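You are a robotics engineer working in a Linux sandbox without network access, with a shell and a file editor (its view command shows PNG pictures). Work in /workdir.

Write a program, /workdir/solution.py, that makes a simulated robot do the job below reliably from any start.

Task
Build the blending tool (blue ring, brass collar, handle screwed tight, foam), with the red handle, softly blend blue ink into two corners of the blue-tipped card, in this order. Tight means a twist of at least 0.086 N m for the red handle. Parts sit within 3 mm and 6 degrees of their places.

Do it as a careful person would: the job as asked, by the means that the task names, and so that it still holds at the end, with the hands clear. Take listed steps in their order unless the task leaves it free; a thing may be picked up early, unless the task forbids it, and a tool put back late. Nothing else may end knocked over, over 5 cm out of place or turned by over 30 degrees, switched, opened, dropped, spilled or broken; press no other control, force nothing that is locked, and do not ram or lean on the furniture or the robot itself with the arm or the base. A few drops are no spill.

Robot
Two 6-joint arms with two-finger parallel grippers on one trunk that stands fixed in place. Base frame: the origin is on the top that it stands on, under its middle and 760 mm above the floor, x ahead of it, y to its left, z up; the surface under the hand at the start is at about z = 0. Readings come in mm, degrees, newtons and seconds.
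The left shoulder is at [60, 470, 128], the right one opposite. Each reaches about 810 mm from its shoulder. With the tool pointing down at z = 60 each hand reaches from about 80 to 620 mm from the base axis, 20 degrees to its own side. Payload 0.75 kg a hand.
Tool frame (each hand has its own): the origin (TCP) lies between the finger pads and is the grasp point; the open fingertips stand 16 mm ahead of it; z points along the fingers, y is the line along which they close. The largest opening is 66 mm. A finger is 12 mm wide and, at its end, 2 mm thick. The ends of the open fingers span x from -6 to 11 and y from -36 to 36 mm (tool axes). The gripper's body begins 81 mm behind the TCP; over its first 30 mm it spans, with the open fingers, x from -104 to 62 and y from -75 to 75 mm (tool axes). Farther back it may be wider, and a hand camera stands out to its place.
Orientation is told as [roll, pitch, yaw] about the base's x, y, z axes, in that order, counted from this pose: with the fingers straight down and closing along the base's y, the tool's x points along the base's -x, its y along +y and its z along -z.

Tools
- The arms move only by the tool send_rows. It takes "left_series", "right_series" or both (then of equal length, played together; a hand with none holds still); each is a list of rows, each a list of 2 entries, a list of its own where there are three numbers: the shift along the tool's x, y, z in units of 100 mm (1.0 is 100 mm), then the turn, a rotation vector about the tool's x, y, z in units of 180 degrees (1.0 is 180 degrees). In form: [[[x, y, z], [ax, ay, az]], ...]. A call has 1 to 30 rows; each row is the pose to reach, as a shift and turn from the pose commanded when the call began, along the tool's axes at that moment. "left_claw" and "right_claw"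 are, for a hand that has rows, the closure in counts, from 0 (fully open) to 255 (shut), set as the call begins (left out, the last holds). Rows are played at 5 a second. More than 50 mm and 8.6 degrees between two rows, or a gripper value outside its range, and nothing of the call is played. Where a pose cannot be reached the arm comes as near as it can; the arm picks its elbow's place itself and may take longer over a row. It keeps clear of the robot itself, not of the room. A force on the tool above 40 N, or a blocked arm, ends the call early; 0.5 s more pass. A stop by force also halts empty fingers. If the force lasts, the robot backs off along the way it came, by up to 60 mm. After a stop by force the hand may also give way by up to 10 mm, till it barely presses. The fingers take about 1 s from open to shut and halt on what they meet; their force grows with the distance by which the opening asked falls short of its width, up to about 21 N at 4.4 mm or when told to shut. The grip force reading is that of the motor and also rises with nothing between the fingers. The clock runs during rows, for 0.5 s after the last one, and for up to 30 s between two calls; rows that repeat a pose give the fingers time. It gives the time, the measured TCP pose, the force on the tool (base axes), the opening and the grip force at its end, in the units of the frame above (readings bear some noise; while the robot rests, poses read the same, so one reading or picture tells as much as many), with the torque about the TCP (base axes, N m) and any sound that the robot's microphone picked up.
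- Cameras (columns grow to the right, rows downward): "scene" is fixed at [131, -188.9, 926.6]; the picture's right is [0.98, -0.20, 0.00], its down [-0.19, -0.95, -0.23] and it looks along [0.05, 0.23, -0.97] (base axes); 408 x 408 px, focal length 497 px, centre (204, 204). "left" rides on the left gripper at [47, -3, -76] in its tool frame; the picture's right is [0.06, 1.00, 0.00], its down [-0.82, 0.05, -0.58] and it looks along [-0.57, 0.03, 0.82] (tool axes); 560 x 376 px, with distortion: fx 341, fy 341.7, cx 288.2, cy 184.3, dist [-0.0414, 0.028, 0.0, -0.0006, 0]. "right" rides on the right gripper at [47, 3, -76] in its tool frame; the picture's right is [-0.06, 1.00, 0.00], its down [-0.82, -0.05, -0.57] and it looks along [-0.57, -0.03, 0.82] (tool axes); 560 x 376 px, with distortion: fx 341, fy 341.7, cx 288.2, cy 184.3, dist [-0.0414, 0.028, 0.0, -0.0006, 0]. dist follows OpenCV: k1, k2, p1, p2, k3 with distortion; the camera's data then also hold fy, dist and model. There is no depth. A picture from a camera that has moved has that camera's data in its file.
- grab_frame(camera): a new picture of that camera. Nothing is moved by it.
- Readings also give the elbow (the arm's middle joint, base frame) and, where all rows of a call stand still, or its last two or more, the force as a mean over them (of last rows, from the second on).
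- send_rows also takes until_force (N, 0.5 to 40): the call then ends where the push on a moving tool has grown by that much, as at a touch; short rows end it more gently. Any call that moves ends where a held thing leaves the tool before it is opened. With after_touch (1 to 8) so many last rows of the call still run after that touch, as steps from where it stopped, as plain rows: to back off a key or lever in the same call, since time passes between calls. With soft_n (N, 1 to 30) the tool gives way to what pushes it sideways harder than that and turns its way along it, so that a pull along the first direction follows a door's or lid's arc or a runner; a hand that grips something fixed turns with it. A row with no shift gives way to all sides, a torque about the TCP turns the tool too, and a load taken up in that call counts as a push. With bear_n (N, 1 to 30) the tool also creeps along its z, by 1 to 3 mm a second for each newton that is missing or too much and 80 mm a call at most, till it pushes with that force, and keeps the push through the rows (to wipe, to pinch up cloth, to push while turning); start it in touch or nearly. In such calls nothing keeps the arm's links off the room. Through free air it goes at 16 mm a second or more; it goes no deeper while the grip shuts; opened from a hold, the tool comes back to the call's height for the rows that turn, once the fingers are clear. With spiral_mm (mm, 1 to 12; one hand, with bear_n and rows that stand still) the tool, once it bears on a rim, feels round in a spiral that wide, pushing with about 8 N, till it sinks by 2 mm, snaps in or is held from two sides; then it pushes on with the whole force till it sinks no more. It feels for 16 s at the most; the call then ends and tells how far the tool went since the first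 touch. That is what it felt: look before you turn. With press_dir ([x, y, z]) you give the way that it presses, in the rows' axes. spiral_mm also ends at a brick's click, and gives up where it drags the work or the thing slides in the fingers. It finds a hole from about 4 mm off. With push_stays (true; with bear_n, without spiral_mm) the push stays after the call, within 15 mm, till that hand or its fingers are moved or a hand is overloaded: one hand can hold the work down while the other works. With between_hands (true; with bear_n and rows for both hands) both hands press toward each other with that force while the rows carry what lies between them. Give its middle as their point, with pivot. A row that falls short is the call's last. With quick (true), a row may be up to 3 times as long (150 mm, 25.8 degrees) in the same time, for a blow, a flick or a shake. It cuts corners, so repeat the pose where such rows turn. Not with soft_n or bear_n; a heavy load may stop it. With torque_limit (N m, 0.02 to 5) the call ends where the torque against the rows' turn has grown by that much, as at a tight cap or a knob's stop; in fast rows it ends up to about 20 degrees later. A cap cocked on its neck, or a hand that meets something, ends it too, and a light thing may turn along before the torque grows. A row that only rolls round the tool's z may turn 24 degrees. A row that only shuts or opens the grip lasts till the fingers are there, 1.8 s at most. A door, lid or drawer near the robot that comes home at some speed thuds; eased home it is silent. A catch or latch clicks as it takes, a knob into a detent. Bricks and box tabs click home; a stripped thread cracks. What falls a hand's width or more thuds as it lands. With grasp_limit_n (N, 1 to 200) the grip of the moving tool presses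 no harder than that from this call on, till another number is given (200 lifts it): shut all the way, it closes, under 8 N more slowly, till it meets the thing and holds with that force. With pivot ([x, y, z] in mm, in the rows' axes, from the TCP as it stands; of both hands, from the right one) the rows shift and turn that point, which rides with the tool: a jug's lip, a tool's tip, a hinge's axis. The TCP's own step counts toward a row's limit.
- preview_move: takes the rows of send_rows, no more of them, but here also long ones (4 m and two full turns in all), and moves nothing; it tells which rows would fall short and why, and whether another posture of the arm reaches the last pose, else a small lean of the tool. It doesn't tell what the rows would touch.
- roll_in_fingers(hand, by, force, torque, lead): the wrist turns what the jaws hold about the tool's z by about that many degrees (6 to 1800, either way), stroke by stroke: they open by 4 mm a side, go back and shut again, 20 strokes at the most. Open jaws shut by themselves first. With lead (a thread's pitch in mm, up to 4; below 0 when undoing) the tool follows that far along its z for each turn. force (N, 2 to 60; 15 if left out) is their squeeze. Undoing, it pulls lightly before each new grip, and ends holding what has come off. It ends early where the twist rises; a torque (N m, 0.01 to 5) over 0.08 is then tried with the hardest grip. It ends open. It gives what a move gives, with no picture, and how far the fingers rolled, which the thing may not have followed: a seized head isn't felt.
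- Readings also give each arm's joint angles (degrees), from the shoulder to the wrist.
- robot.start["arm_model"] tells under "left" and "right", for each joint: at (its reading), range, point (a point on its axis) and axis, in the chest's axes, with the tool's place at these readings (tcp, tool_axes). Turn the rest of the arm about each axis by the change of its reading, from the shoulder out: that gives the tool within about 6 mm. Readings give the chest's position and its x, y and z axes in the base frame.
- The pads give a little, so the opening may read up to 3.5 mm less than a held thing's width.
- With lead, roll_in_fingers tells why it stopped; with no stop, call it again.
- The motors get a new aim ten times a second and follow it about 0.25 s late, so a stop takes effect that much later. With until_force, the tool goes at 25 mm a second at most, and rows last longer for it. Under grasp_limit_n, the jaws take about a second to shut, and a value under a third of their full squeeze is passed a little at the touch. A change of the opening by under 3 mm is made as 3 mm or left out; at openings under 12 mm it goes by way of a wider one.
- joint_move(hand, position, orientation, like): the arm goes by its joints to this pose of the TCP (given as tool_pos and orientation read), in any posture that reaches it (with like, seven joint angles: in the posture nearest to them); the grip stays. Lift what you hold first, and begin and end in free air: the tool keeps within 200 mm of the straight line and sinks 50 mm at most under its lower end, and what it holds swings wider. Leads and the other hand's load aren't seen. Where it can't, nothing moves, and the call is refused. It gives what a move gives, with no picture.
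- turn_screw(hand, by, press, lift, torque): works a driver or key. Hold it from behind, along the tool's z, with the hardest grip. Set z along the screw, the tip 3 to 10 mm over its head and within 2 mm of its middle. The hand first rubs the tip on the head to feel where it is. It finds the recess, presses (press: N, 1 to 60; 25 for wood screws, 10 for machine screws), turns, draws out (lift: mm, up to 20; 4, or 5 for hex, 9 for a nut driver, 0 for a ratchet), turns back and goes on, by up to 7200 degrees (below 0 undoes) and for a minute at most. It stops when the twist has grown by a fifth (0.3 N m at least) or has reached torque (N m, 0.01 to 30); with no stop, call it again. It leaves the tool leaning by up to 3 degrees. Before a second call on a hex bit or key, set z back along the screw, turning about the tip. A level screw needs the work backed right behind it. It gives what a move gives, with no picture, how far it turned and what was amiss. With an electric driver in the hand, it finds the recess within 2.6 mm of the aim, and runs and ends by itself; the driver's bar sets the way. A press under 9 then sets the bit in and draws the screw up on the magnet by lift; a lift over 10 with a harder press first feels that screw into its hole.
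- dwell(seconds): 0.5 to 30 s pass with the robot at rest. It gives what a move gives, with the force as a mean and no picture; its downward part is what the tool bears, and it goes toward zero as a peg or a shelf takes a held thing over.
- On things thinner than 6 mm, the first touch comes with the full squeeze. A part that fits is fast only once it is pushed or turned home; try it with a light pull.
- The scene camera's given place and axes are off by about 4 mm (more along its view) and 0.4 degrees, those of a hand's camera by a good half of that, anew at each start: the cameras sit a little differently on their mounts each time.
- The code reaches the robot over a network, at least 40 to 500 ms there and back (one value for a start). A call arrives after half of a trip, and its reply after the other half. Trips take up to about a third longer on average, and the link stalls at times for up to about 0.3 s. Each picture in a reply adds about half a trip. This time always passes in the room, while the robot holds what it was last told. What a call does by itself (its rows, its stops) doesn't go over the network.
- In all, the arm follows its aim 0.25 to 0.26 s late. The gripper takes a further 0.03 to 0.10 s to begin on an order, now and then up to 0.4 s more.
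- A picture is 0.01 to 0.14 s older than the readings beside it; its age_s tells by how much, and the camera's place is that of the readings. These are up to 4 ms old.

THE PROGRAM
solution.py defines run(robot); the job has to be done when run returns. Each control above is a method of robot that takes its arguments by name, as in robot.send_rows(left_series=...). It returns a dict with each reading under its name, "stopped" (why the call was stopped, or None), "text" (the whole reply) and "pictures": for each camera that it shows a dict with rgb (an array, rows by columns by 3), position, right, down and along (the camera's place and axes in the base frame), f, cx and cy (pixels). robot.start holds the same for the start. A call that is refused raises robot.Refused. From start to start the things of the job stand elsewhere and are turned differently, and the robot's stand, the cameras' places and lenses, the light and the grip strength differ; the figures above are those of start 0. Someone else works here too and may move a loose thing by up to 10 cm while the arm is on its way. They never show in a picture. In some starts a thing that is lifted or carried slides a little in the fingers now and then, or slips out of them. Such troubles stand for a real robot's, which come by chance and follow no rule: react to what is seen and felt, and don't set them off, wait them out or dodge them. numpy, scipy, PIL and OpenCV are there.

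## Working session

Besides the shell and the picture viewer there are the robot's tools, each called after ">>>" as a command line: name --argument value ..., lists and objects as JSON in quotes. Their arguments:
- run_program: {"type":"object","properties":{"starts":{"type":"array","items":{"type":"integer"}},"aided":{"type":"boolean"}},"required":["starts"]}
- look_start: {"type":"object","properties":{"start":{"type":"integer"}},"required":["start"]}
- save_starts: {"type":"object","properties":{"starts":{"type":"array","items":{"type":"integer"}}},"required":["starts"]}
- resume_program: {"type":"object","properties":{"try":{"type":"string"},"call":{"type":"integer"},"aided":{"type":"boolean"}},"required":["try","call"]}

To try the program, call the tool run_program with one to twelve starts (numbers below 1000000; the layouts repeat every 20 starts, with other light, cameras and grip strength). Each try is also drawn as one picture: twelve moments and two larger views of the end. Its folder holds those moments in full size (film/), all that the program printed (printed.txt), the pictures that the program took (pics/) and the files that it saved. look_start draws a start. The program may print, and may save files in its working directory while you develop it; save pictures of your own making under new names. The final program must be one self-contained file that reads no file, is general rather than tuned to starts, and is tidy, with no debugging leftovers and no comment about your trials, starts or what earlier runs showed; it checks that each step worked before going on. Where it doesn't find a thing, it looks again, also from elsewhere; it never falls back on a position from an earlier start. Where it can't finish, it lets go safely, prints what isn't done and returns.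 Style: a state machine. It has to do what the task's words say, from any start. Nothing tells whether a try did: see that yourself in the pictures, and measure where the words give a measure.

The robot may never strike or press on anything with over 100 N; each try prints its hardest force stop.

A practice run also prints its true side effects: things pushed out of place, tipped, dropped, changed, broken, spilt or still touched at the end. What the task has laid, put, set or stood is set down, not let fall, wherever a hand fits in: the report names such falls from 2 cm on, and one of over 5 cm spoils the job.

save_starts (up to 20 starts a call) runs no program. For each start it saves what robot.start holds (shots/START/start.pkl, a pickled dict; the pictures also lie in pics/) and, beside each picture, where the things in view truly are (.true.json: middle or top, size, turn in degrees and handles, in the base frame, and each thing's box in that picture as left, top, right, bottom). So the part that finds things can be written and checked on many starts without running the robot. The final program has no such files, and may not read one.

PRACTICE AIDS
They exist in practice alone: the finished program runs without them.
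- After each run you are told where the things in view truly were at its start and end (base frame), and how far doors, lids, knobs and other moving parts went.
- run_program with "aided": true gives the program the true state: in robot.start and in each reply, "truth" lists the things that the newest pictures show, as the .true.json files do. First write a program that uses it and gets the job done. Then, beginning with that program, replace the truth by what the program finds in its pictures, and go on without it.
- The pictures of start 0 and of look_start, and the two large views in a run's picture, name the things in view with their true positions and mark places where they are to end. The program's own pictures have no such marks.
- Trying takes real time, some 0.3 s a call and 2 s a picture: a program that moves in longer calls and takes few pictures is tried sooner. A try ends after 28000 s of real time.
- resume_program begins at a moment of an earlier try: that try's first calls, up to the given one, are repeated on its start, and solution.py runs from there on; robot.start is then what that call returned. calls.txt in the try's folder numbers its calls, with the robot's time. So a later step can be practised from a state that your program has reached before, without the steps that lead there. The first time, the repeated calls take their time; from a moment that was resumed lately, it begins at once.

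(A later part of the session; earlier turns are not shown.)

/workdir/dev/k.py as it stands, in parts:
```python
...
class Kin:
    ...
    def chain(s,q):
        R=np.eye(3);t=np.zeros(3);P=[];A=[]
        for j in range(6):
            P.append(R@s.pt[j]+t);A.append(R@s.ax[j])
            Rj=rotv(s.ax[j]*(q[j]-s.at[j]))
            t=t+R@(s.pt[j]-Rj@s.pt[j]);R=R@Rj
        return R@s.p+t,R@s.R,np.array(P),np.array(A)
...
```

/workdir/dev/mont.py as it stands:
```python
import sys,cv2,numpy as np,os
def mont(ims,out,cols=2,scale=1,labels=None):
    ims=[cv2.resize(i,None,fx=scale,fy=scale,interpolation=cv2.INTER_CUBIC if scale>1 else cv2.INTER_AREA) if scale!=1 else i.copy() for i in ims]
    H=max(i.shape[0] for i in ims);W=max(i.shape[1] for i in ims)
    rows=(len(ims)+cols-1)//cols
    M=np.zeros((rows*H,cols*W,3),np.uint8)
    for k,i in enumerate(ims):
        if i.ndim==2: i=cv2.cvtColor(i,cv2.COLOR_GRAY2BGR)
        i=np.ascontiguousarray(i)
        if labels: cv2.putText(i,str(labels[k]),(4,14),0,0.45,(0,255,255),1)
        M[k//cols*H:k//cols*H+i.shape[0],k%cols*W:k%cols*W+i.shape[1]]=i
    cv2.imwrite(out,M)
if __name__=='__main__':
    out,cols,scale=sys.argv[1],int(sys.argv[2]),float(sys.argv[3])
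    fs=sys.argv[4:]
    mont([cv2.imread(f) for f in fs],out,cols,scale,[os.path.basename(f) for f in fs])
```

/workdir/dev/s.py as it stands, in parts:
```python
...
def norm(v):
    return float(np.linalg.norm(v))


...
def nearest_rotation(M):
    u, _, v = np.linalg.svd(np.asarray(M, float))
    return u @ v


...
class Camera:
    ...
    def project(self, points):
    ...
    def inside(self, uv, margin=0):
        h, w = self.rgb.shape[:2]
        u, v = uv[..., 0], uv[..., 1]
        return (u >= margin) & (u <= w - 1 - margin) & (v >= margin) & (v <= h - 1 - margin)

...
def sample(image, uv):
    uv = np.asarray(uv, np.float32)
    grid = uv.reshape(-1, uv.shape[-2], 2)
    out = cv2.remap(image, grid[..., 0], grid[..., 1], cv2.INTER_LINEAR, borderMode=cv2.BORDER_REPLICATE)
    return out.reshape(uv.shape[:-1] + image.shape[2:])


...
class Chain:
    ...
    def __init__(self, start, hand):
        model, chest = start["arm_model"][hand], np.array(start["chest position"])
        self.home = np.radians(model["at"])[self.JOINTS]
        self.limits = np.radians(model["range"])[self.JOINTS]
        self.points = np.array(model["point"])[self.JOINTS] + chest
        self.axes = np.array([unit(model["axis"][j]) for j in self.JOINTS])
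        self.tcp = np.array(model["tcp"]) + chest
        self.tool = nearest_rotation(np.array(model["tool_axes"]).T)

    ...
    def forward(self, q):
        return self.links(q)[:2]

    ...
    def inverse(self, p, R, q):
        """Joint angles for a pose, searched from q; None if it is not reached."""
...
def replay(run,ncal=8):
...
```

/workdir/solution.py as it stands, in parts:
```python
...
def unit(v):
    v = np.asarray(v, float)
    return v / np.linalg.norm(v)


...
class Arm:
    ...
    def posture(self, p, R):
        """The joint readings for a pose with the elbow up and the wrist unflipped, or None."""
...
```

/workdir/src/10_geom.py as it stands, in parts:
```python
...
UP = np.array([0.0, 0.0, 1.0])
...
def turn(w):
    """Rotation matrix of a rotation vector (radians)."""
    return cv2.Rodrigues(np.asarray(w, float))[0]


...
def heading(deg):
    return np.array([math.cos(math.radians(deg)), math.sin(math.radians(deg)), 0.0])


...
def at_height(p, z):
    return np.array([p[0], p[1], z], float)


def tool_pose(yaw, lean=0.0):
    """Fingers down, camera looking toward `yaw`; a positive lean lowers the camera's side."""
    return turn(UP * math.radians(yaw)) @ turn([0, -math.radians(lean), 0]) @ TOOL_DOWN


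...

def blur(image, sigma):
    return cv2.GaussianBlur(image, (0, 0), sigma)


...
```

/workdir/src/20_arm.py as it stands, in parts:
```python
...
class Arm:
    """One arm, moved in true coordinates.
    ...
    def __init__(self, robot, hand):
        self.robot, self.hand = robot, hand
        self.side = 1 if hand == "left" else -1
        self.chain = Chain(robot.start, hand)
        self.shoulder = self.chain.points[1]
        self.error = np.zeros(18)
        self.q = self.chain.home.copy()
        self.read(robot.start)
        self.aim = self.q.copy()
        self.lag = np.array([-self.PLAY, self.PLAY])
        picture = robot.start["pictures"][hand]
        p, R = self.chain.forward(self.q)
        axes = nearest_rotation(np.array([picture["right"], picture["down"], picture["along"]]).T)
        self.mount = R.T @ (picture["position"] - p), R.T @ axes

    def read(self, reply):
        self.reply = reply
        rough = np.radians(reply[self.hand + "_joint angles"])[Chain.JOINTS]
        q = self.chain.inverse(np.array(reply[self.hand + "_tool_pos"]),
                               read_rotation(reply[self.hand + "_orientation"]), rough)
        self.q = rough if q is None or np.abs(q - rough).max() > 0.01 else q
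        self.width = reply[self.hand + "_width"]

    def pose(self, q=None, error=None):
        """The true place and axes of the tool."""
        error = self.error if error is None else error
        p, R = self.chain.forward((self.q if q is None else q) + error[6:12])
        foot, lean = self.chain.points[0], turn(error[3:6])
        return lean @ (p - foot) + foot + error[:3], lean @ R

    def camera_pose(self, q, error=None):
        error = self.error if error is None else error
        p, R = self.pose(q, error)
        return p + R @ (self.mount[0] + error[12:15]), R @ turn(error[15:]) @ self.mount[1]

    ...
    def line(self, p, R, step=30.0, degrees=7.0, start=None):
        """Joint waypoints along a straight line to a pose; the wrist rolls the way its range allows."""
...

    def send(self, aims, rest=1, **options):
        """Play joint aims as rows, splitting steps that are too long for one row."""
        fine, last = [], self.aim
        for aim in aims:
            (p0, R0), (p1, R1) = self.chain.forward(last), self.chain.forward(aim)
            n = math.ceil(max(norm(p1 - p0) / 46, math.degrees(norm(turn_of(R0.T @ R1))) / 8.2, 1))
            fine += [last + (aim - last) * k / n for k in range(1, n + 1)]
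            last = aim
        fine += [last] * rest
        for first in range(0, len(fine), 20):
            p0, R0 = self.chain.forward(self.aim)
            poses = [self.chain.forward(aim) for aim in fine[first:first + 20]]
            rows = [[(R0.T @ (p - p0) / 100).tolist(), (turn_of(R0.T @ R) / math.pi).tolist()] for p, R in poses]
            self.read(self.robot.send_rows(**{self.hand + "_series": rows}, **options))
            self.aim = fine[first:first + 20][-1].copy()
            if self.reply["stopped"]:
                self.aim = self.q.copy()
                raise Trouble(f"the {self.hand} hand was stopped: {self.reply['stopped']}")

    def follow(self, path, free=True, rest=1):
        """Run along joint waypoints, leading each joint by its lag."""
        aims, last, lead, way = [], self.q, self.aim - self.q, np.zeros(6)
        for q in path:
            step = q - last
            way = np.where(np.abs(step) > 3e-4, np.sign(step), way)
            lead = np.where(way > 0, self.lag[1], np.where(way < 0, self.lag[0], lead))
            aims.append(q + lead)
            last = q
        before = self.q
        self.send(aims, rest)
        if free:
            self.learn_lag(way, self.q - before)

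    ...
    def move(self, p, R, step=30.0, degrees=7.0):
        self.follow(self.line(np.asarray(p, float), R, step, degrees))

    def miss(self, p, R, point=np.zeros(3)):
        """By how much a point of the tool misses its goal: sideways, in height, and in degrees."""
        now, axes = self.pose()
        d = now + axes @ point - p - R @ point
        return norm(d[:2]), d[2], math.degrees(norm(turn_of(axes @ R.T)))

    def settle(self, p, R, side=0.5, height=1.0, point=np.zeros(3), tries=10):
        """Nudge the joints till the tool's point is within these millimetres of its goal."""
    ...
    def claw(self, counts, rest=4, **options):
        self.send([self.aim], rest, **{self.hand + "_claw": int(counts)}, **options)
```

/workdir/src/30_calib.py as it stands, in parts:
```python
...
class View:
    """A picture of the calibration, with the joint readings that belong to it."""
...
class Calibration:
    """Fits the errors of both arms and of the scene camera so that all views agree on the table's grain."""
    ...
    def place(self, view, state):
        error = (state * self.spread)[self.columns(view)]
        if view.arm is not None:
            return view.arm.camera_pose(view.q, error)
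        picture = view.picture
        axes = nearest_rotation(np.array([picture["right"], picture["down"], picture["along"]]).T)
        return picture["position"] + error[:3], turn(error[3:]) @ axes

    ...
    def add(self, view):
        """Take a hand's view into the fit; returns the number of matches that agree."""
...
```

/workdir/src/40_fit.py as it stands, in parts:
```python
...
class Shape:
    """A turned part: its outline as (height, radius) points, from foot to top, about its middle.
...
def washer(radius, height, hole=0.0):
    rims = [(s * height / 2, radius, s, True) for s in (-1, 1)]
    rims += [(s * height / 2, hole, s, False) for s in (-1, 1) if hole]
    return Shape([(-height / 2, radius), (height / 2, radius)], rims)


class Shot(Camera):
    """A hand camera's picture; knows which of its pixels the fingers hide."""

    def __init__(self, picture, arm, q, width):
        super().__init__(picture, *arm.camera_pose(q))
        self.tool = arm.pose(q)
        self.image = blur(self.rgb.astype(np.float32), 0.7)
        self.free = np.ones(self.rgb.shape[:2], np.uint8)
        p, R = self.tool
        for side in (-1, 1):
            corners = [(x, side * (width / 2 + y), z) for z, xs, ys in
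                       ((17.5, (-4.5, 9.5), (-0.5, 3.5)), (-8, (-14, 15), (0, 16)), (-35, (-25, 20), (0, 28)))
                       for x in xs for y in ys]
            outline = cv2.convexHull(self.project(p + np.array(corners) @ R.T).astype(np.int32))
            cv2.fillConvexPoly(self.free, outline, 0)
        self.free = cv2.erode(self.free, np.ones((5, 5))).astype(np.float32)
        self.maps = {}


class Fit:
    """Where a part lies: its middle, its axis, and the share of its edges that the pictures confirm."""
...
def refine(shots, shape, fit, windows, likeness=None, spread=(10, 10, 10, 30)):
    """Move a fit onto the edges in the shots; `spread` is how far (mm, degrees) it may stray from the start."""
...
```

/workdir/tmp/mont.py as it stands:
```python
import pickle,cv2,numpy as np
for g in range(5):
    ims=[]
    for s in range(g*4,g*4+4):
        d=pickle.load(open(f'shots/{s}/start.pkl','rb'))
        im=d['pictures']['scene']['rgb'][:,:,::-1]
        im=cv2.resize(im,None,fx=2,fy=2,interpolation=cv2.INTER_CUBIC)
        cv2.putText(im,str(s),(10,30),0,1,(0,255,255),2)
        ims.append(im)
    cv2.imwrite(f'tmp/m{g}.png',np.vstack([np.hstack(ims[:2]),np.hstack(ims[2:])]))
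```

View /workdir/tmp/a.png

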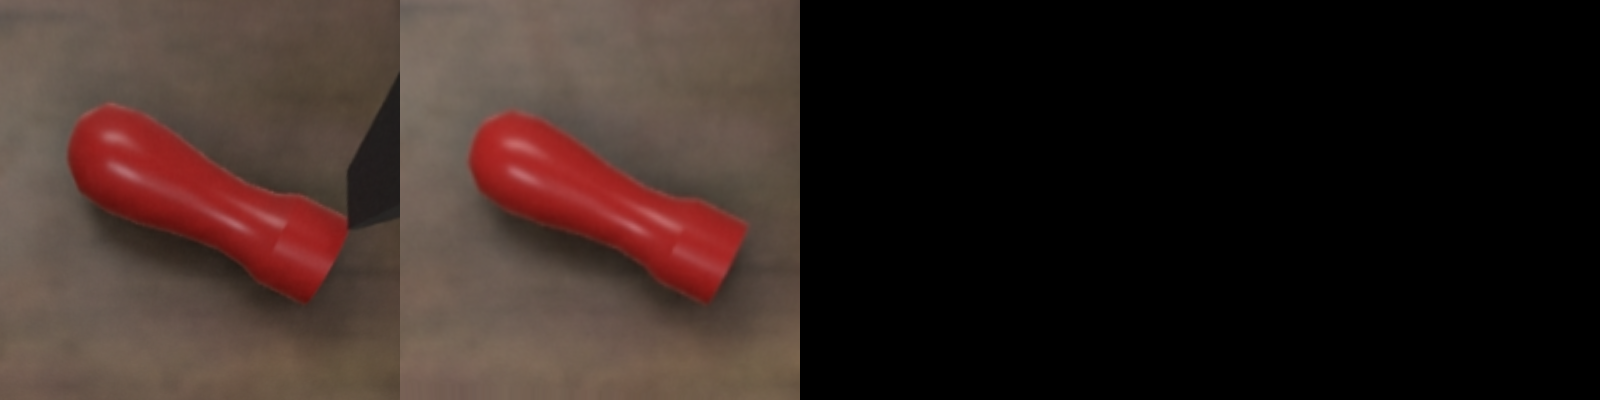

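```bash
cd /workdir && cat > tmp/a12.py <<'E'
import sys; sys.path.insert(0,'dev')
from s import *; import pickle,time
np.set_printoptions(precision=1,suppress=True,linewidth=200)
S,S2,T=pickle.load(open('tmp/shots0.pkl','rb'))
c=np.array(T['red handle']['centre'])+[2,6,0]
sh=[s for s in S2+S if s.inside(s.project(c),45) and s.free[tuple(s.project(c)[::-1].astype(int))]>0 and norm(s.p-c)<260]
sh.sort(key=lambda s:norm(s.p-c))
ims=[]
for s in sh:
    g=np.mgrid[-40:40:.1,-40:40:.1]
    P=np.stack([c[0]+g[0],c[1]+g[1],0*g[0]+9],-1)
    im=sample(s.rgb.astype(np.float32),s.project(P)); r=im[...,0]-im[...,1]; m=r>55
    pts=P[m][:,:2]; mu=pts.mean(0); w,v=np.linalg.eigh(np.cov(pts.T)); a=v[:,1]; a*=np.sign(a[0]); b=np.array([-a[1],a[0]])
    t=(pts-mu)@a; u=(pts-mu)@b; print(mu,a,t.min(),t.max(), (s.p[:2]-mu)@a,(s.p[:2]-mu)@b)
    print(np.array([[k,np.ptp(u[np.abs(t-t.min()-k)<.3])/2] for k in np.arange(1,t.max()-t.min(),2)]).T)
E
python tmp/a12.py
```

```text
[186.1 -54.6] [0.4 0.9] -28.973279740419745 29.436539763224353 -15.57588308607767 51.93577103550292
[[ 1.   3.   5.   7.   9.  11.  13.  15.  17.  19.  21.  23.  25.  27.  29.  31.  33.  35.  37.  39.  41.  43.  45.  47.  49.  51.  53.  55.  57. ]
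 [ 8.7  9.4  9.5  9.5  9.4  9.5  9.2  8.3  7.6  7.5  7.2  7.1  7.2  7.4  7.6  7.9  8.3  8.6  9.   9.4  9.7  9.8 10.  10.   9.9  9.4  8.9  7.7  5.3]]
[185.5 -54.6] [0.4 0.9] -28.49897907304549 28.970492249738786 -19.189482035140134 50.84918093146596
[[ 1.   3.   5.   7.   9.  11.  13.  15.  17.  19.  21.  23.  25.  27.  29.  31.  33.  35.  37.  39.  41.  43.  45.  47.  49.  51.  53.  55.  57. ]
 [ 8.8  9.   9.   9.   9.   9.   8.6  7.8  7.3  7.   6.8  6.8  6.9  7.1  7.3  7.6  7.9  8.3  8.7  9.   9.2  9.4  9.6  9.5  9.2  8.9  8.2  6.5  3.9]]
```

```bash
cd /workdir
python - <<'E'
import pickle,json,glob,numpy as np
s=pickle.load(open('shots/0/start.pkl','rb'))
print(s['arm_model']['right'])
for k in range(20):
    T={}
    for f in sorted(glob.glob(f'shots/{k}/pics/*.true.json')):
        d=json.load(open(f)); d=d if isinstance(d,list) else d.get('things',d)
        for t in d: T[t['name']]=t
    print(k,' | '.join(f"{n.split()[-1]} {T[n]['centre'][0]:.0f},{T[n]['centre'][1]:.0f},{T[n]['centre'][2]:.0f}"+(f" y{T[n]['yaw']:.0f} t{T[n]['tilt']}" if 'handle' in n else '') if n in T else '-' for n in['wooden head','blue ring','brass collar','red handle','fresh foam disc','blending parts board','blue ink pad']))
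E
cat runs/005_start4/calls.txt | head -5; ls runs/005_start4
```

```text
{'at': [30.9, -7.19, 0.0, 77.96, -0.02, 109.81, 30.79], 'range': [[-175.0, 175.0], [-104.0, 70.0], [0.0, 0.0], [2.0, 178.0], [-175.0, 175.0], [-105.0, 126.0], [-175.0, 175.0]], 'point': [[60.0, -470.0, -48.0], [60.0, -470.0, 0.0], [60.0, -470.0, 0.0], [78.5, -458.9, 305.1], [240.5, -362.0, 371.0], [321.6, -313.5, 403.9], [320.7, -314.1, 299.2]], 'axis': [[0.0, 0.0, 1.0], [-0.5135, 0.8581, 0.0], [0.0, 0.0, 0.0], [-0.5135, 0.8581, 0.0], [0.8102, 0.4849, 0.3293], [-0.5134, 0.8582, -0.0003], [-0.0085, -0.0055, -0.9999]], 'slides': [False, False, False, False, False, False, False], 'tcp': [319.9, -314.6, 204.2], 'tool_axes': [[-1.0, -0.001, 0.0077], [-0.001, 1.0, -0.0055], [-0.0077, -0.0055, -1.0]]}
0 head 345,-118,22 | ring 258,-61,4 | collar 419,-17,4 | handle 184,-60,9 y156 t89 | disc 260,-131,12 | board 238,-161,9 | -
1 head 310,-150,22 | ring 353,-251,4 | collar 174,-262,4 | handle 259,-299,16 y-132 t83 | disc 278,-224,12 | - | -
2 head 182,-94,22 | ring 349,-103,4 | collar 218,-158,13 | handle 357,-198,9 y33 t89 | disc 282,-180,12 | - | -
3 head 349,-112,22 | ring 306,-41,4 | collar 227,-127,13 | handle 167,-198,9 y-141 t89 | disc 206,-47,12 | - | -
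4 head 300,-142,22 | ring 216,-159,4 | collar 356,-286,4 | handle 184,-278,9 y-176 t89 | disc 287,-238,12 | board 260,-264,9 | -
5 head 239,-52,22 | ring 324,-68,4 | collar 330,-143,4 | handle 181,-43,9 y164 t89 | disc 220,-130,12 | board 191,-153,9 | -
6 head 251,-59,22 | ring 189,-64,4 | collar 300,-62,4 | handle 363,-155,9 y8 t89 | disc 278,-124,12 | board 252,-150,9 | -
7 head 290,-57,22 | ring 343,-40,4 | collar 334,-129,4 | handle 214,-54,9 y-21 t89 | disc 263,-141,12 | board 236,-166,9 | -
8 head 311,-57,22 | ring 195,-124,13 | collar 344,-134,4 | handle 135,-24,9 y91 t89 | disc 274,-133,12 | board 251,-162,9 | -
9 head 225,-42,22 | ring 352,-75,4 | collar 179,-181,4 | handle 284,-51,9 y27 t89 | disc 297,-134,12 | board 270,-159,9 | -
10 head 346,-194,22 | ring 327,-52,4 | collar 183,-63,4 | handle 327,-125,14 y55 t78 | disc 278,-124,12 | - | -
11 head 367,-35,22 | ring 195,-126,10 | collar 267,-160,9 | handle 281,11,9 y125 t89 | disc 282,-72,12 | board 256,-98,9 | -
12 head 193,-101,22 | ring 173,-162,4 | collar 349,-220,4 | handle 297,-99,9 y-62 t89 | disc 278,-174,12 | - | -
13 head 258,2,22 | ring 225,-130,13 | collar 305,0,4 | handle 288,-83,9 y3 t89 | disc 218,-65,12 | board 195,-93,9 | -
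14 head 353,-184,22 | ring 197,-152,4 | collar 288,-151,4 | handle 367,-296,9 y-113 t89 | disc 278,-224,12 | board 252,-250,9 | pad 252,241,8
15 head 329,-57,22 | ring 170,-150,11 | collar 332,-156,4 | handle 349,-200,9 y-86 t89 | disc 226,-71,12 | board 214,-106,9 | -
16 head 176,-42,22 | ring 338,-121,4 | collar 240,-219,9 | handle 262,-66,9 y-84 t89 | disc 241,-128,12 | board 219,-157,9 | -
17 head 235,-60,22 | ring 319,-74,4 | collar 294,-215,9 | handle 349,-167,9 y44 t89 | disc 258,-135,12 | board 232,-160,9 | -
18 head 348,-161,22 | ring 272,-164,13 | collar 267,-214,4 | handle 178,-138,14 y175 t105 | disc 262,-93,12 | - | pad 300,369,8
19 head 328,-64,22 | ring 355,-147,4 | collar 232,-64,4 | handle 276,-43,9 y-12 t89 | disc 261,-129,12 | board 234,-155,9 | -
1 1.7 s send_rows
2 3.5 s send_rows
3 3.7 s grab_frame
4 7.4 s send_rows
5 7.6 s grab_frame
calls.txt
film
film.png
log.pkl
pics
printed.txt
solution.py
```

```bash
cd /workdir && cat > tmp/a13.py <<'E'
import sys; sys.path.insert(0,'dev')
from s import *; import pickle,time
np.set_printoptions(precision=3,suppress=True,linewidth=200)
L,A,V,T,cal=replay('005_start4')
print({k:v for k,v in V['right'][0].picture.items() if k!='rgb'})
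for h in V:
  a=A[h]
  for v in V[h][:8]:
    p=v.picture; axes=nearest_rotation(np.array([p['right'],p['down'],p['along']]).T)
    R=axes@a.mount[1].T; t=np.array(p['position'])-R@a.mount[0]
    q=a.chain.inverse(t,R,v.q); p0,R0=a.chain.forward(v.q)
    print(t-p0,np.degrees(q-v.q),p.get('age_s'))
print([ (n,o['text']) for n,k,o in L if n=='dwell'][0])
E
python tmp/a13.py
```

```text
{'position': array([ 194.2, -126.4,  302.3]), 'right': array([ 0.059,  0.998, -0.028]), 'down': array([ 0.936, -0.046,  0.349]), 'along': array([ 0.347, -0.047, -0.937]), 'f': 341.0, 'cx': 288.2, 'cy': 184.3, 'fy': 341.7, 'dist': array([-0.041,  0.028,  0.   , -0.001,  0.   ]), 'model': 'radial', 'age_s': 0.044}
[-0.416 -0.047  0.011] [ 0.054 -0.042  0.055  0.003 -0.036  0.064] 0.024
[-0.241 -0.562 -0.332] [ 0.051  0.087 -0.071  0.009 -0.024  0.036] 0.021
[0.728 1.05  0.085] [-0.183 -0.068  0.08  -0.012  0.034 -0.159] 0.018
[ 2.247 -0.342  0.573] [-0.229  0.163 -0.393 -0.061  0.016 -0.321] 0.037
[ 0.323 -1.861 -0.664] [ 0.022  0.547 -0.862  0.111  0.33   0.013] 0.02
[-0.311 -0.36   0.559] [ 0.023  0.02  -0.139  0.09   0.124 -0.004] 0.032
[ 0.229  0.432 -0.166] [-0.106 -0.027  0.1    0.104 -0.032 -0.158] 0.021
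[ 0.19   0.226 -0.262] [-0.019 -0.014  0.087 -0.059 -0.077  0.08 ] 0.021
[-0.055 -0.39   0.473] [-0.003 -0.07  -0.001 -0.039  0.075 -0.034] 0.044
[ 0.519 -0.414 -0.372] [-0.112 -0.016  0.09  -0.003 -0.093 -0.086] 0.017
[0.069 0.835 0.554] [ 0.078  0.207 -0.418 -0.096  0.305  0.162] 0.047
[0.881 1.687 0.717] [ 0.064  0.347 -0.678 -0.205  0.459  0.318] 0.029
[ 1.538 -0.079 -0.402] [-0.193  0.28  -0.262  0.03   0.134 -0.158] 0.047
[-0.067  0.176  0.022] [ 0.033  0.002 -0.011 -0.011 -0.026  0.102] 0.031
[-0.335  0.169  0.285] [ 0.053  0.004 -0.054  0.006  0.079  0.023] 0.042
[0.196 0.075 0.032] [ 0.102 -0.096  0.205 -0.38  -0.255  0.294] 0.015
('dwell', 'time_s: 102.0\nleft_tool_pos: [297.1, 479.2, 285.0]\nleft_orientation: [2.2, 0.4, -2.4]\nleft_ft_force: [-2.1, -0.1, -1.7]\nleft_mean force: [-2.85, -0.64, -2.47]\nleft_moment: [0.05, -0.14, 0.03]\nleft_width: 65.9\nleft_grasp_force: 0.0\nleft_joint angles: [-0.4, -21.9, 0.0, 101.2, -2.3, 101.0, -3.3]\nleft_elbow: [4.0, 470.1, 428.8]\nright_tool_pos: [297.8, -200.6, 112.2]\nright_orientation: [2.0, 3.2, -60.5]\nright_ft_force: [-2.0, -3.7, -2.0]\nright_mean force: [-3.13, -3.92, -1.54]\nright_moment: [0.11, -0.16, 0.01]\nright_width: 65.9\nright_grasp_force: 0.1\nright_joint angles: [47.2, 2.3, 0.0, 110.0, 2.8, 64.8, 106.6]\nright_elbow: [108.9, -417.1, 425.1]\nchest position: [-0.0, -0.1, 128.2]\nchest axes: [[1.0, 0.0, 0.0], [0.0, 1.0, 0.0], [0.0, 0.0, 1.0]]')
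```

```bash
cd /workdir && python - <<'E'
import re
s=open('src/10_geom.py').read()
s=s.replace('''def blur(image, sigma):''','''def picture_axes(picture):
    return nearest_rotation(np.array([picture["right"], picture["down"], picture["along"]]).T)


def blur(image, sigma):''')
open('src/10_geom.py','w').write(s)
s=open('src/20_arm.py').read()
s=s.replace('''        axes = nearest_rotation(np.array([picture["right"], picture["down"], picture["along"]]).T)
        self.mount = R.T @ (picture["position"] - p), R.T @ axes
''','''        self.mount = R.T @ (picture["position"] - p), R.T @ picture_axes(picture)
''')
s=s.replace('''    def pose(self, q=None, error=None):''','''    def snap(self):
        """A picture of the hand's camera; its place also tells where the joints have come to rest."""
        picture = self.robot.grab_frame(camera=self.hand)["pictures"][self.hand]
        R = picture_axes(picture) @ self.mount[1].T
        q = self.chain.inverse(picture["position"] - R @ self.mount[0], R, self.q)
        self.q = self.q if q is None else q
        return picture

    def pose(self, q=None, error=None):''')
s=s.replace("def send(self, aims, rest=1,","def send(self, aims, rest=3,").replace("def follow(self, path, free=True, rest=1)","def follow(self, path, free=True, rest=3)")
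open('src/20_arm.py','w').write(s)
s=open('src/30_calib.py').read()
s=s.replace('''        picture = view.picture
        axes = nearest_rotation(np.array([picture["right"], picture["down"], picture["along"]]).T)
        return picture["position"] + error[:3], turn(error[3:]) @ axes''','''        return view.picture["position"] + error[:3], turn(error[3:]) @ picture_axes(view.picture)''')
open('src/30_calib.py','w').write(s)
E
cat > dev/ck.py <<'E'

import pickle, time, os
np.set_printoptions(precision=2,suppress=True,linewidth=200)
class Rec:
    """dev wrapper: logs every call"""
    def __init__(s,robot):
        s._r=robot; s.start=robot.start; s.Refused=robot.Refused; s.log=[('start',{},robot.start)]; s.n=0; s.T={}; s.eat(robot.start)
    def eat(s,o):
        for t in o.get('truth',[]): s.T[t['name']]=t
    def __getattr__(s,name):
        f=getattr(s._r,name)
        def g(**kw):
            s.n+=1; o=f(**kw); s.eat(o); s.log.append((name,kw,{k:v for k,v in o.items() if k!='text' or name not in('send_rows','grab_frame')})); return o
        return g
    def note(s,*a): s.log.append(('note',a,{}))
class Pk(pickle.Pickler):
    def persistent_id(s,o): return 'robot' if isinstance(o,Rec) else None
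    def reducer_override(s,o):
        if isinstance(o,type) or type(o).__name__ not in globals() or not isinstance(globals()[type(o).__name__],type) or isinstance(o,Rotation): return NotImplemented
        return (dict,(),None,None,iter([('__cls__',type(o).__name__),('__id__',id(o)),('d',{k:v for k,v in o.__dict__.items() if k not in('grain','maps','image','free')})]))
def revive(o,memo):
    if isinstance(o,dict) and '__cls__' in o:
        if id(o) not in memo:
            c=globals()[o['__cls__']]; x=memo[id(o)]=c.__new__(c)
            x.__dict__.update({k:revive(v,memo) for k,v in o['d'].items()})
            if c is View: x.grain=None
            if c is Shot: x.prepare()
        return memo[id(o)]
    if isinstance(o,dict): return {k:revive(v,memo) for k,v in o.items()}
    if isinstance(o,(list,tuple)): return type(o)(revive(v,memo) for v in o)
    return o
def dump(name,o): Pk(open(name,'wb')).dump(o)
def load(name,robot=None):
    u=type('U',(pickle.Unpickler,),{'persistent_load':lambda s,p:robot})(open(name,'rb')); raw=u.load(); return revive(raw,{})
def checkpoint(robot,name,state):
    dump(f'ck_{name}.pkl',(robot.n,robot.T,state)); print(f'[ck {name} call {robot.n}]')
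def restore(robot,path):
    robot.n,T,state=load('/workdir/runs/'+path+'.pkl',robot); robot.T={**T,**robot.T}; return state
def run(robot):
    robot=Rec(robot)
    try: main(robot)
    finally: dump('log.pkl',robot.log)
E
python - <<'E'
s=open('/workdir/src/40_fit.py').read()
s=s.replace('''    def __init__(self, picture, arm, q, width):
        super().__init__(picture, *arm.camera_pose(q))
        self.tool = arm.pose(q)
        self.image''','''    def __init__(self, picture, arm, q, width):
        super().__init__(picture, *arm.camera_pose(q))
        self.tool, self.width = arm.pose(q), width
        self.prepare()

    def prepare(self):
        width = self.width
        self.image''')
open('/workdir/src/40_fit.py','w').write(s)
E
cat > dev/e4.py <<'E'
RING=washer(12.5,8,2.7); COLLAR=washer(9.5,8,2.6); FOAM=washer(15.4,5.6)
HEAD=Shape([(0,15.4),(18,15.4)],[(0,15.4,-1,True),(18,15.4,1,True)])
HANDLE=Shape([(0,8.6),(11.5,8.6),(15,7.3),(19,6.6),(23,6.45),(28,6.8),(34,7.7),(40,8.7),(45,9.15),(50,8.7),(53.5,7.2),(55.3,5),(56,2)],[(0,8.6,-1,True)])
W=(4,4,3,2,1,.7,.5,.5)
def shoot(a):
    p=a.snap(); return Shot(p,a,a.q.copy(),a.width)
def redness(s):
    if 'red' not in s.maps: s.maps['red']=np.clip((s.image[...,0]-s.image[...,1])/(s.image.sum(-1)+10)/.45,0,1)
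    return s.maps['red']
def counts(w): return int(np.clip(255*(1-w/66),0,255))
def calib(a,cal):
    c=np.array([260,-130,0] if a.hand=='right' else [260,110,0]); V=[]
    for dx,dy,z,yaw,lean,side in[(-40,0,220,0,-15,0),(-20,-60,180,45,0,0),(-20,60,170,-45,-10,0),(60,60,130,-110,-25,0),(40,-60,120,110,15,0),(0,0,130,20,-10,28),(0,0,130,-20,-10,-28),(-40,0,110,0,25,0)]:
        p=c+[dx,dy,z]; Q=turn(heading(yaw)*math.radians(side))@tool_pose(yaw,lean)
        try: a.move(p,Q)
        except Trouble as e: print(e); continue
        v=View(a.snap(),a,a.q.copy()); print(cal.add(v),end=' ')
    print(a.error[:3],np.degrees(a.error[3:12]),a.error[12:15])
def travel(a,p,Q,safe=90):
    now,axes=a.pose(); path=[]; q=None
    for pp,QQ in ([(at_height(now,safe),axes)] if now[2]<safe-5 else [])+([(at_height(p,safe),Q)] if p[2]<safe-5 else [])+[(np.array(p,float),Q)]:
        path+=a.line(pp,QQ,start=q); q=path[-1]
    a.follow(path)
def rough(robot,a,shot,name,shape,z=None):
    c=np.array(robot.T[name]['centre'],float)
    if z is not None: c[2]=z
    return max((refine([shot],shape,Fit(c+[dx,dy,0]),W,spread=(10,10,1,3)) for dx in(-5,0,5) for dy in(-5,0,5)),key=lambda f:f.support)
def look(robot,a,name,shape,z=None,h=70):
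    c=np.array(robot.T[name]['centre'],float); S=[]
    for yaw in(70,0):
        travel(a,at_height(c,h),tool_pose(yaw),70); S.append(shoot(a))
    f=refine(S,shape,rough(robot,a,S[-1],name,shape,z),(1,.7,.5,.5))
    print(name,f.centre,f.axis,'%.2f'%f.support,'truth',robot.T[name]['centre']); robot.note('fit',S,shape,f); return f
def main(robot):
    L,R=Arm(robot,'left'),Arm(robot,'right')
    for a in(L,R): a.move([300,a.side*480,280],tool_pose(0))
    cal=Calibration([L,R],robot.grab_frame(camera='scene')['pictures']['scene'])
    calib(R,cal)
    checkpoint(robot,'cal',(L,R,cal))
    seat=18
    for name,shape in(('blue ring',RING),('brass collar',COLLAR)):
        head=look(robot,R,'wooden head',HEAD,0,85)
        f=look(robot,R,name,shape)
        Q=tool_pose(0); R.claw(counts(2*shape.radius+14))
        p=f.centre+[3,0,13.5]
        R.move(p+[0,0,14],Q,step=15); R.settle(p+[0,0,14],Q,.6,1); R.move(p,Q,step=5); print('at',np.array(R.miss(p,Q)))
        R.claw(255,6); print('grip',R.width,R.reply['right_grasp_force'])
        tp,tR=R.pose(); loc=tR.T@(f.centre-tp); loc[1]=0
        travel(R,at_height(head.centre,85),Q,85); s=shoot(R); tp,tR=s.tool
        g=refine([s],shape,Fit(tp+tR@loc,-tR[:,2]),W[2:],spread=(3,3,2,5)); robot.note('fit',[s],shape,g)
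        loc2,ax=tR.T@(g.centre-tp),tR.T@g.axis; print('in hand',loc,loc2,ax,g.support)
        Q=turn(np.cross(Q@ax,UP))@Q; pt=loc2-4*ax
        goal=lambda z: at_height(head.centre,z)-Q@pt
        R.move(goal(50),Q,step=10); R.move(goal(45),Q,step=3); ok=R.settle(goal(45),Q,.4,1,pt)
        s=shoot(R); print('over',ok,np.array(R.miss(goal(45),Q,pt))); robot.note('fit',[s],HEAD,head)
        for z in(42,39,35,28,seat+3,seat+.5):
            R.follow(R.line(goal(z),Q,3),free=False); m=R.miss(goal(z),Q,pt); print(z,np.array(m),R.reply['right_ft_force'])
            if z==35: shoot(R)
            if m[1]>3.5: break
        shoot(R); R.claw(counts(2*shape.radius+10),4); travel(R,at_height(head.centre,90),Q); shoot(R)
        print({k:(robot.T[k]['centre'],robot.T[k]['tilt']) for k in(name,'wooden head')})
        seat+=8
        checkpoint(robot,name[:4],(L,R,cal))
E
cat src/*.py dev/ck.py dev/e4.py > solution.py; python -c "import solution"
```

```text
(no output)
```

>>> run_program --starts '[0]' --aided true

```text
start 0: the program crashed; ended at 122 s after 71 calls; force stops 0; side effects: kit collar is still touched; picture: runs/006_start0/film.png
truly, at the start (base frame, mm): wooden head middle [345.0, -118.0, 22.0], turned -4.0 degrees; blue ring middle [258.0, -61.0, 4.0], turned 131.0 degrees; brass collar middle [419.0, -17.0, 4.0], turned -79.0 degrees; fresh foam disc middle [260.0, -131.0, 12.0], turned -83.0 degrees; red handle middle [184.0, -60.0, 9.0], turned 156.0 degrees; white card with a blue corner middle [289.0, 177.0, 1.0], its own corners [[220.0, 231.0, 0.0], [219.0, 123.0, 0.0], [359.0, 122.0, 0.0], [359.0, 230.0, 0.0]], 100% lying open; blue foam pad middle [342.0, 99.0, 19.0], turned -84.0 degrees; blending tool for blue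 ink middle [303.0, 94.0, 13.0], turned -84.0 degrees; black ink pad lid middle [504.0, 35.0, 12.0], turned -106.0 degrees; black ink pad middle [504.0, 35.0, 8.0], turned -106.0 degrees; teal ink pad lid middle [500.0, 160.0, 12.0], turned -87.0 degrees; rubber stamp middle [505.0, -100.0, 12.0], turned -76.0 degrees; teal ink pad middle [500.0, 160.0, 8.0], turned -87.0 degrees; heat tool switch middle [355.0, -386.0, 55.0], turned to -12.0 degrees (shut -12.0, open 12.0); blending parts board middle [238.0, -161.0, 9.0], turned 97.0 degrees; craft heat tool middle [296.0, -385.0, 25.0], turned -90.0 degrees
truly, at the end (base frame, mm): wooden head middle [346.0, -116.0, 22.0], turned -4.0 degrees; blue ring middle [353.0, -43.0, 4.0], turned 135.0 degrees; brass collar middle [420.0, -17.0, 4.0], turned -78.0 degrees; fresh foam disc middle [260.0, -131.0, 12.0], turned -83.0 degrees; red handle middle [184.0, -60.0, 9.0], turned 156.0 degrees; white card with a blue corner middle [289.0, 177.0, 1.0], its own corners [[220.0, 231.0, 0.0], [219.0, 123.0, 0.0], [359.0, 122.0, 0.0], [359.0, 230.0, 0.0]], 100% lying open; black ink pad lid middle [504.0, 35.0, 12.0], turned -106.0 degrees; black ink pad middle [504.0, 35.0, 8.0], turned -106.0 degrees; rubber stamp middle [505.0, -100.0, 12.0], turned -76.0 degrees; blue foam pad middle [342.0, 99.0, 19.0], turned -84.0 degrees; blending tool for blue ink middle [303.0, 94.0, 13.0], turned -84.0 degrees; star stamp middle [505.0, -190.0, 12.0], turned -117.0 degrees; teal ink pad lid middle [500.0, 160.0, 12.0], turned -87.0 degrees; teal ink pad middle [500.0, 160.0, 8.0], turned -87.0 degrees; blending parts board middle [238.0, -161.0, 9.0], turned 97.0 degrees; stamp scrubbing pad middle [660.0, -110.0, 7.0], turned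 -90.0 degrees
truly, parts that move: heat tool switch turns from -12 (shut) to 12 (open) degrees: -12 at the start, -12 to -12 on the way, -12 at the end; rubber roller turns from 0 (shut) to 360 (open) degrees: 1.8 at the start, 1.8 to 1.8 on the way, 1.8 at the end; embosser die slides from 0 (shut) to 8 (open) mm: -0 at the start, -0 to -0 on the way, -0 at the end
90 175 266 260 270 282 271 275 [-2.84  7.55 -0.16] [ 0.21 -0.71 -0.08 -0.32  0.7   0.19  1.5  -2.82 -1.98] [1.05 0.88 1.34]
[ck cal call 20]
wooden head [ 349.76 -110.25    0.61] [-0.04 -0.01  1.  ] 0.91 truth [345.0, -118.0, 22.0]
blue ring [261.98 -53.23   3.94] [-0.02 -0.02  1.  ] 0.91 truth [258.0, -61.0, 4.0]
at [0.96 1.07 0.29]
grip 0.0 16.7
in hand [ 3.    0.   11.51] [ 3.07  0.16 11.63] [ 0.03  0.02 -1.  ] 0.05023760376586455
over True [0.2  0.01 0.09]
42 [1.03 1.01 0.32] [1.9, 1.8, 9.6]
39 [1.15 3.93 0.45] [4.6, 2.9, 15.9]
{'blue ring': ([353.0, -43.0, 4.0], 0), 'wooden head': ([346.0, -116.0, 22.0], 0)}
[ck blue call 52]
wooden head [ 350.2  -107.66   -0.1 ] [-0.03 -0.02  1.  ] 0.90 truth [346.0, -116.0, 22.0]
brass collar [422.92  -8.34   4.06] [-0.04 -0.02  1.  ] 0.92 truth [419.0, -17.0, 4.0]
at [0.98 1.03 0.41]
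grip 17.5 20.8
Traceback (most recent call last):
  File "solution.py", line 748, in run
    try: main(robot)
         ~~~~^^^^^^^
  File "solution.py", line 798, in main
    travel(R,at_height(head.centre,85),Q,85); s=shoot(R); tp,tR=s.tool
    ~~~~~~^^^^^^^^^^^^^^^^^^^^^^^^^^^^^^^^^^
  File "solution.py", line 771, in travel
    path+=a.line(pp,QQ,start=q); q=path[-1]
          ~~~~~~^^^^^^^^^^^^^^^
  File "solution.py", line 250, in line
    raise Trouble(f"the {self.hand} hand cannot reach {np.round(p)}")
<run_path>.Trouble: the right hand cannot reach [427.  -8.  85.]
```

```bash
cd /workdir
python - <<'E'
s=open('/workdir/dev/e4.py').read()
s=s[:s.index('def travel')]
s+='''def pull_in(a,p,Q):
    p=np.array(p,float)
    for k in range(30):
        if a.posture(p,Q) is not None: break
        p=p+5*unit(at_height(a.shoulder-p,0))
    return p
def travel(a,p,Q,safe=90):
    now,axes=a.pose(); path=[]; q=None
    for pp,QQ in ([(pull_in(a,at_height(now,safe),axes),axes)] if now[2]<safe-5 else [])+([(pull_in(a,at_height(p,safe),Q),Q)] if p[2]<safe-5 else [])+[(np.array(p,float),Q)]:
        path+=a.line(pp,QQ,start=q); q=path[-1]
    a.follow(path)
def rough(robot,a,shot,name,shape,z=None):
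    c=np.array(robot.T[name]['centre'],float)
    if z is not None: c[2]=z
    return max((refine([shot],shape,Fit(c+[dx,dy,0]),W,spread=(10,10,1,3)) for dx in(-5,0,5) for dy in(-5,0,5)),key=lambda f:f.support)
def look(robot,a,name,shape,z=None,h=70):
    S=[]
    for yaw in(70,0):
        c=np.array(robot.T[name]['centre'],float)
        travel(a,pull_in(a,at_height(c,h),tool_pose(yaw)),tool_pose(yaw),70); S.append(shoot(a))
    f=refine(S,shape,rough(robot,a,S[-1],name,shape,z),(1,.7,.5,.5),spread=(5,5,1,.5))
    print(name,f.centre,f.axis,'%.2f'%f.support,'truth',robot.T[name]['centre']); robot.note('fit',S,shape,f); return f
'''
open('/workdir/dev/ebase.py','w').write(s)
open('/workdir/dev/e4.py','w').write('''
def main(robot):
    L,R,cal=restore(robot,'006_start0/ck_cal')
    seat=18
    for name,shape in(('blue ring',RING),('brass collar',COLLAR)):
        head=look(robot,R,'wooden head',HEAD,0,85)
        for k in range(3):
            f=look(robot,R,name,shape)
            Q=tool_pose(0); R.claw(counts(2*shape.radius+14))
            p=f.centre+[3,0,13.5]
            R.move(p+[0,0,14],Q,step=15); R.settle(p+[0,0,14],Q,.6,1); s=shoot(R)
            g=refine([s],shape,f,W[2:],spread=(5,5,.5,.5)); print('last look',g.centre-f.centre,g.support)
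            if g.support<.5: continue
            R.move(p,Q,step=5); print('at',np.array(R.miss(p,Q)))
            R.claw(255,6); print('grip',R.width,R.reply['right_grasp_force'])
            if R.width>10: break
        tp,tR=R.pose(); loc=tR.T@(f.centre-tp); loc[1]=0; ax0=tR.T@UP
        travel(R,at_height(head.centre,85),Q,85); s=shoot(R); tp,tR=s.tool
        g=refine([s],shape,Fit(tp+tR@loc,tR@ax0),W[2:],spread=(3,3,1,1)); robot.note('fit',[s],shape,g)
        loc2,ax=tR.T@(g.centre-tp),tR.T@g.axis; print('in hand',loc,loc2,ax0,ax,g.support)
        Q=turn(np.cross(Q@ax,UP))@Q; pt=loc2-4*ax
        goal=lambda z: at_height(head.centre,z)-Q@pt
        R.move(goal(50),Q,step=10); R.move(goal(45),Q,step=3); ok=R.settle(goal(45),Q,.4,1,pt)
        s=shoot(R); print('over',ok,np.array(R.miss(goal(45),Q,pt))); robot.note('fit',[s],HEAD,head)
        for z in(42,39,35,28,seat+3,seat+.5):
            R.follow(R.line(goal(z),Q,3),free=False); m=R.miss(goal(z),Q,pt); print(z,np.array(m),R.reply['right_ft_force'])
            if z==35: shoot(R)
            if m[1]>3.5: break
        shoot(R); R.claw(counts(2*shape.radius+10),4); travel(R,at_height(head.centre,90),Q); shoot(R)
        print({k:(robot.T[k]['centre'],robot.T[k]['tilt']) for k in(name,'wooden head')})
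        seat+=8
        checkpoint(robot,name[:4],(L,R,cal))
''')
E
cat src/*.py dev/ck.py dev/ebase.py dev/e4.py > solution.py; python -c "import solution"
```

```text
(no output)
```

>>> resume_program --try "006_start0" --call 20 --aided true

```text
start 0: the program ran to its end; ended at 167 s after 88 calls; force stops 0; side effects: none; picture: runs/007_start0/film.png
truly, at the start (base frame, mm): wooden head middle [345.0, -118.0, 22.0], turned -4.0 degrees; blue ring middle [258.0, -61.0, 4.0], turned 131.0 degrees; brass collar middle [419.0, -17.0, 4.0], turned -79.0 degrees; fresh foam disc middle [260.0, -131.0, 12.0], turned -83.0 degrees; red handle middle [184.0, -60.0, 9.0], turned 156.0 degrees; white card with a blue corner middle [289.0, 177.0, 1.0], its own corners [[220.0, 231.0, 0.0], [219.0, 123.0, 0.0], [359.0, 122.0, 0.0], [359.0, 230.0, 0.0]], 100% lying open; blue foam pad middle [342.0, 99.0, 19.0], turned -84.0 degrees; blending tool for blue ink middle [303.0, 94.0, 13.0], turned -84.0 degrees; black ink pad lid middle [504.0, 35.0, 12.0], turned -106.0 degrees; black ink pad middle [504.0, 35.0, 8.0], turned -106.0 degrees; teal ink pad lid middle [500.0, 160.0, 12.0], turned -87.0 degrees; rubber stamp middle [505.0, -100.0, 12.0], turned -76.0 degrees; teal ink pad middle [500.0, 160.0, 8.0], turned -87.0 degrees; heat tool switch middle [355.0, -386.0, 55.0], turned to -12.0 degrees (shut -12.0, open 12.0); blending parts board middle [238.0, -161.0, 9.0], turned 97.0 degrees; craft heat tool middle [296.0, -385.0, 25.0], turned -90.0 degrees
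truly, at the end (base frame, mm): wooden head middle [347.0, -119.0, 22.0], turned -4.0 degrees; blue ring middle [347.0, -119.0, 23.0], turned 136.0 degrees; brass collar middle [347.0, -119.0, 31.0], turned -77.0 degrees; fresh foam disc middle [260.0, -131.0, 12.0], turned -83.0 degrees; red handle middle [184.0, -60.0, 9.0], turned 156.0 degrees; white card with a blue corner middle [289.0, 177.0, 1.0], its own corners [[220.0, 231.0, 0.0], [219.0, 123.0, 0.0], [359.0, 122.0, 0.0], [359.0, 230.0, 0.0]], 100% lying open; blending parts board middle [238.0, -161.0, 9.0], turned 97.0 degrees; rubber roller middle [335.0, -270.0, 16.0], turned to 1.8 degrees (shut 0.0, open 360.0); rubber stamp middle [505.0, -100.0, 12.0], turned -76.0 degrees; star stamp middle [505.0, -190.0, 12.0], turned -117.0 degrees; ink roller middle [267.0, -270.0, 7.0], turned -90.0 degrees; blue foam pad middle [342.0, 99.0, 19.0], turned -84.0 degrees; blending tool for blue ink middle [303.0, 94.0, 13.0], turned -84.0 degrees; flower stamp middle [505.0, -270.0, 12.0], turned -80.0 degrees; black ink pad lid middle [504.0, 35.0, 12.0], turned -106.0 degrees; black ink pad middle [504.0, 35.0, 8.0], turned -106.0 degrees
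truly, parts that move: heat tool switch turns from -12 (shut) to 12 (open) degrees: -12 at the start, -12 to -12 on the way, -12 at the end; rubber roller turns from 0 (shut) to 360 (open) degrees: 1.8 at the start, 1.8 to 1.8 on the way, 1.8 at the end; embosser die slides from 0 (shut) to 8 (open) mm: -0 at the start, -0 to -0 on the way, -0 at the end
wooden head [ 349.54 -110.29    0.35] [-0.04  0.    1.  ] 0.89 truth [345.0, -118.0, 22.0]
blue ring [261.76 -53.32   4.03] [-0.02 -0.    1.  ] 0.93 truth [258.0, -61.0, 4.0]
last look [1.3  0.46 0.01] 0.0015014045234715012
blue ring [356.25 -35.04   4.11] [-0.02 -0.01  1.  ] 0.95 truth [353.0, -43.0, 4.0]
last look [ 0.03 -0.1   0.04] 0.9494555646525391
at [1.36 1.35 0.32]
grip 23.6 21.3
in hand [ 4.89  0.   14.56] [ 4.88 -1.05 15.02] [-0.  0. -1.] [ 0.  0. -1.] 0.8155712164912771
over True [0.21 0.05 0.15]
42 [0.54 0.19 0.4 ] [3.2, 2.1, 4.0]
39 [1.07 0.91 0.41] [-4.5, -4.3, 2.2]
35 [ 0.26 -0.81  0.22] [-1.7, -0.8, 2.4]
28 [0.5  1.59 0.23] [1.4, 2.6, 3.8]
21 [0.65 1.82 0.27] [1.4, 2.5, 4.4]
18.5 [1.09 0.92 0.19] [2.1, 2.5, 3.5]
{'blue ring': ([347.0, -119.0, 23.0], 0), 'wooden head': ([346.0, -118.0, 22.0], 0)}
[ck blue call 69]
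wooden head [ 350.41 -110.71    1.44] [-0.04 -0.    1.  ] 0.81 truth [346.0, -118.0, 22.0]
brass collar [422.98  -8.62   4.14] [-0.03 -0.01  1.  ] 0.88 truth [419.0, -17.0, 4.0]
last look [ 0.05  0.15 -0.17] 0.8187523005306996
at [1.72 2.86 0.32]
grip 17.5 21.1
in hand [ 4.63  0.   16.03] [ 4.91 -1.01 16.47] [-0.  0. -1.] [ 0.  0. -1.] 0.8473945319974763
over True [0.38 1.   0.31]
42 [0.78 1.15 0.23] [2.2, 1.6, 3.9]
39 [0.41 0.74 0.09] [-1.3, -2.1, 2.8]
35 [0.84 1.07 0.07] [1.8, 1.5, 5.0]
28 [0.46 1.17 0.06] [2.6, 2.3, 3.9]
29 [ 0.89 -0.45  0.25] [-1.0, -3.4, 1.4]
26.5 [0.6  1.37 0.11] [1.0, 0.8, 3.0]
{'brass collar': ([347.0, -119.0, 31.0], 0), 'wooden head': ([347.0, -119.0, 22.0], 0)}
[ck bras call 108]
```

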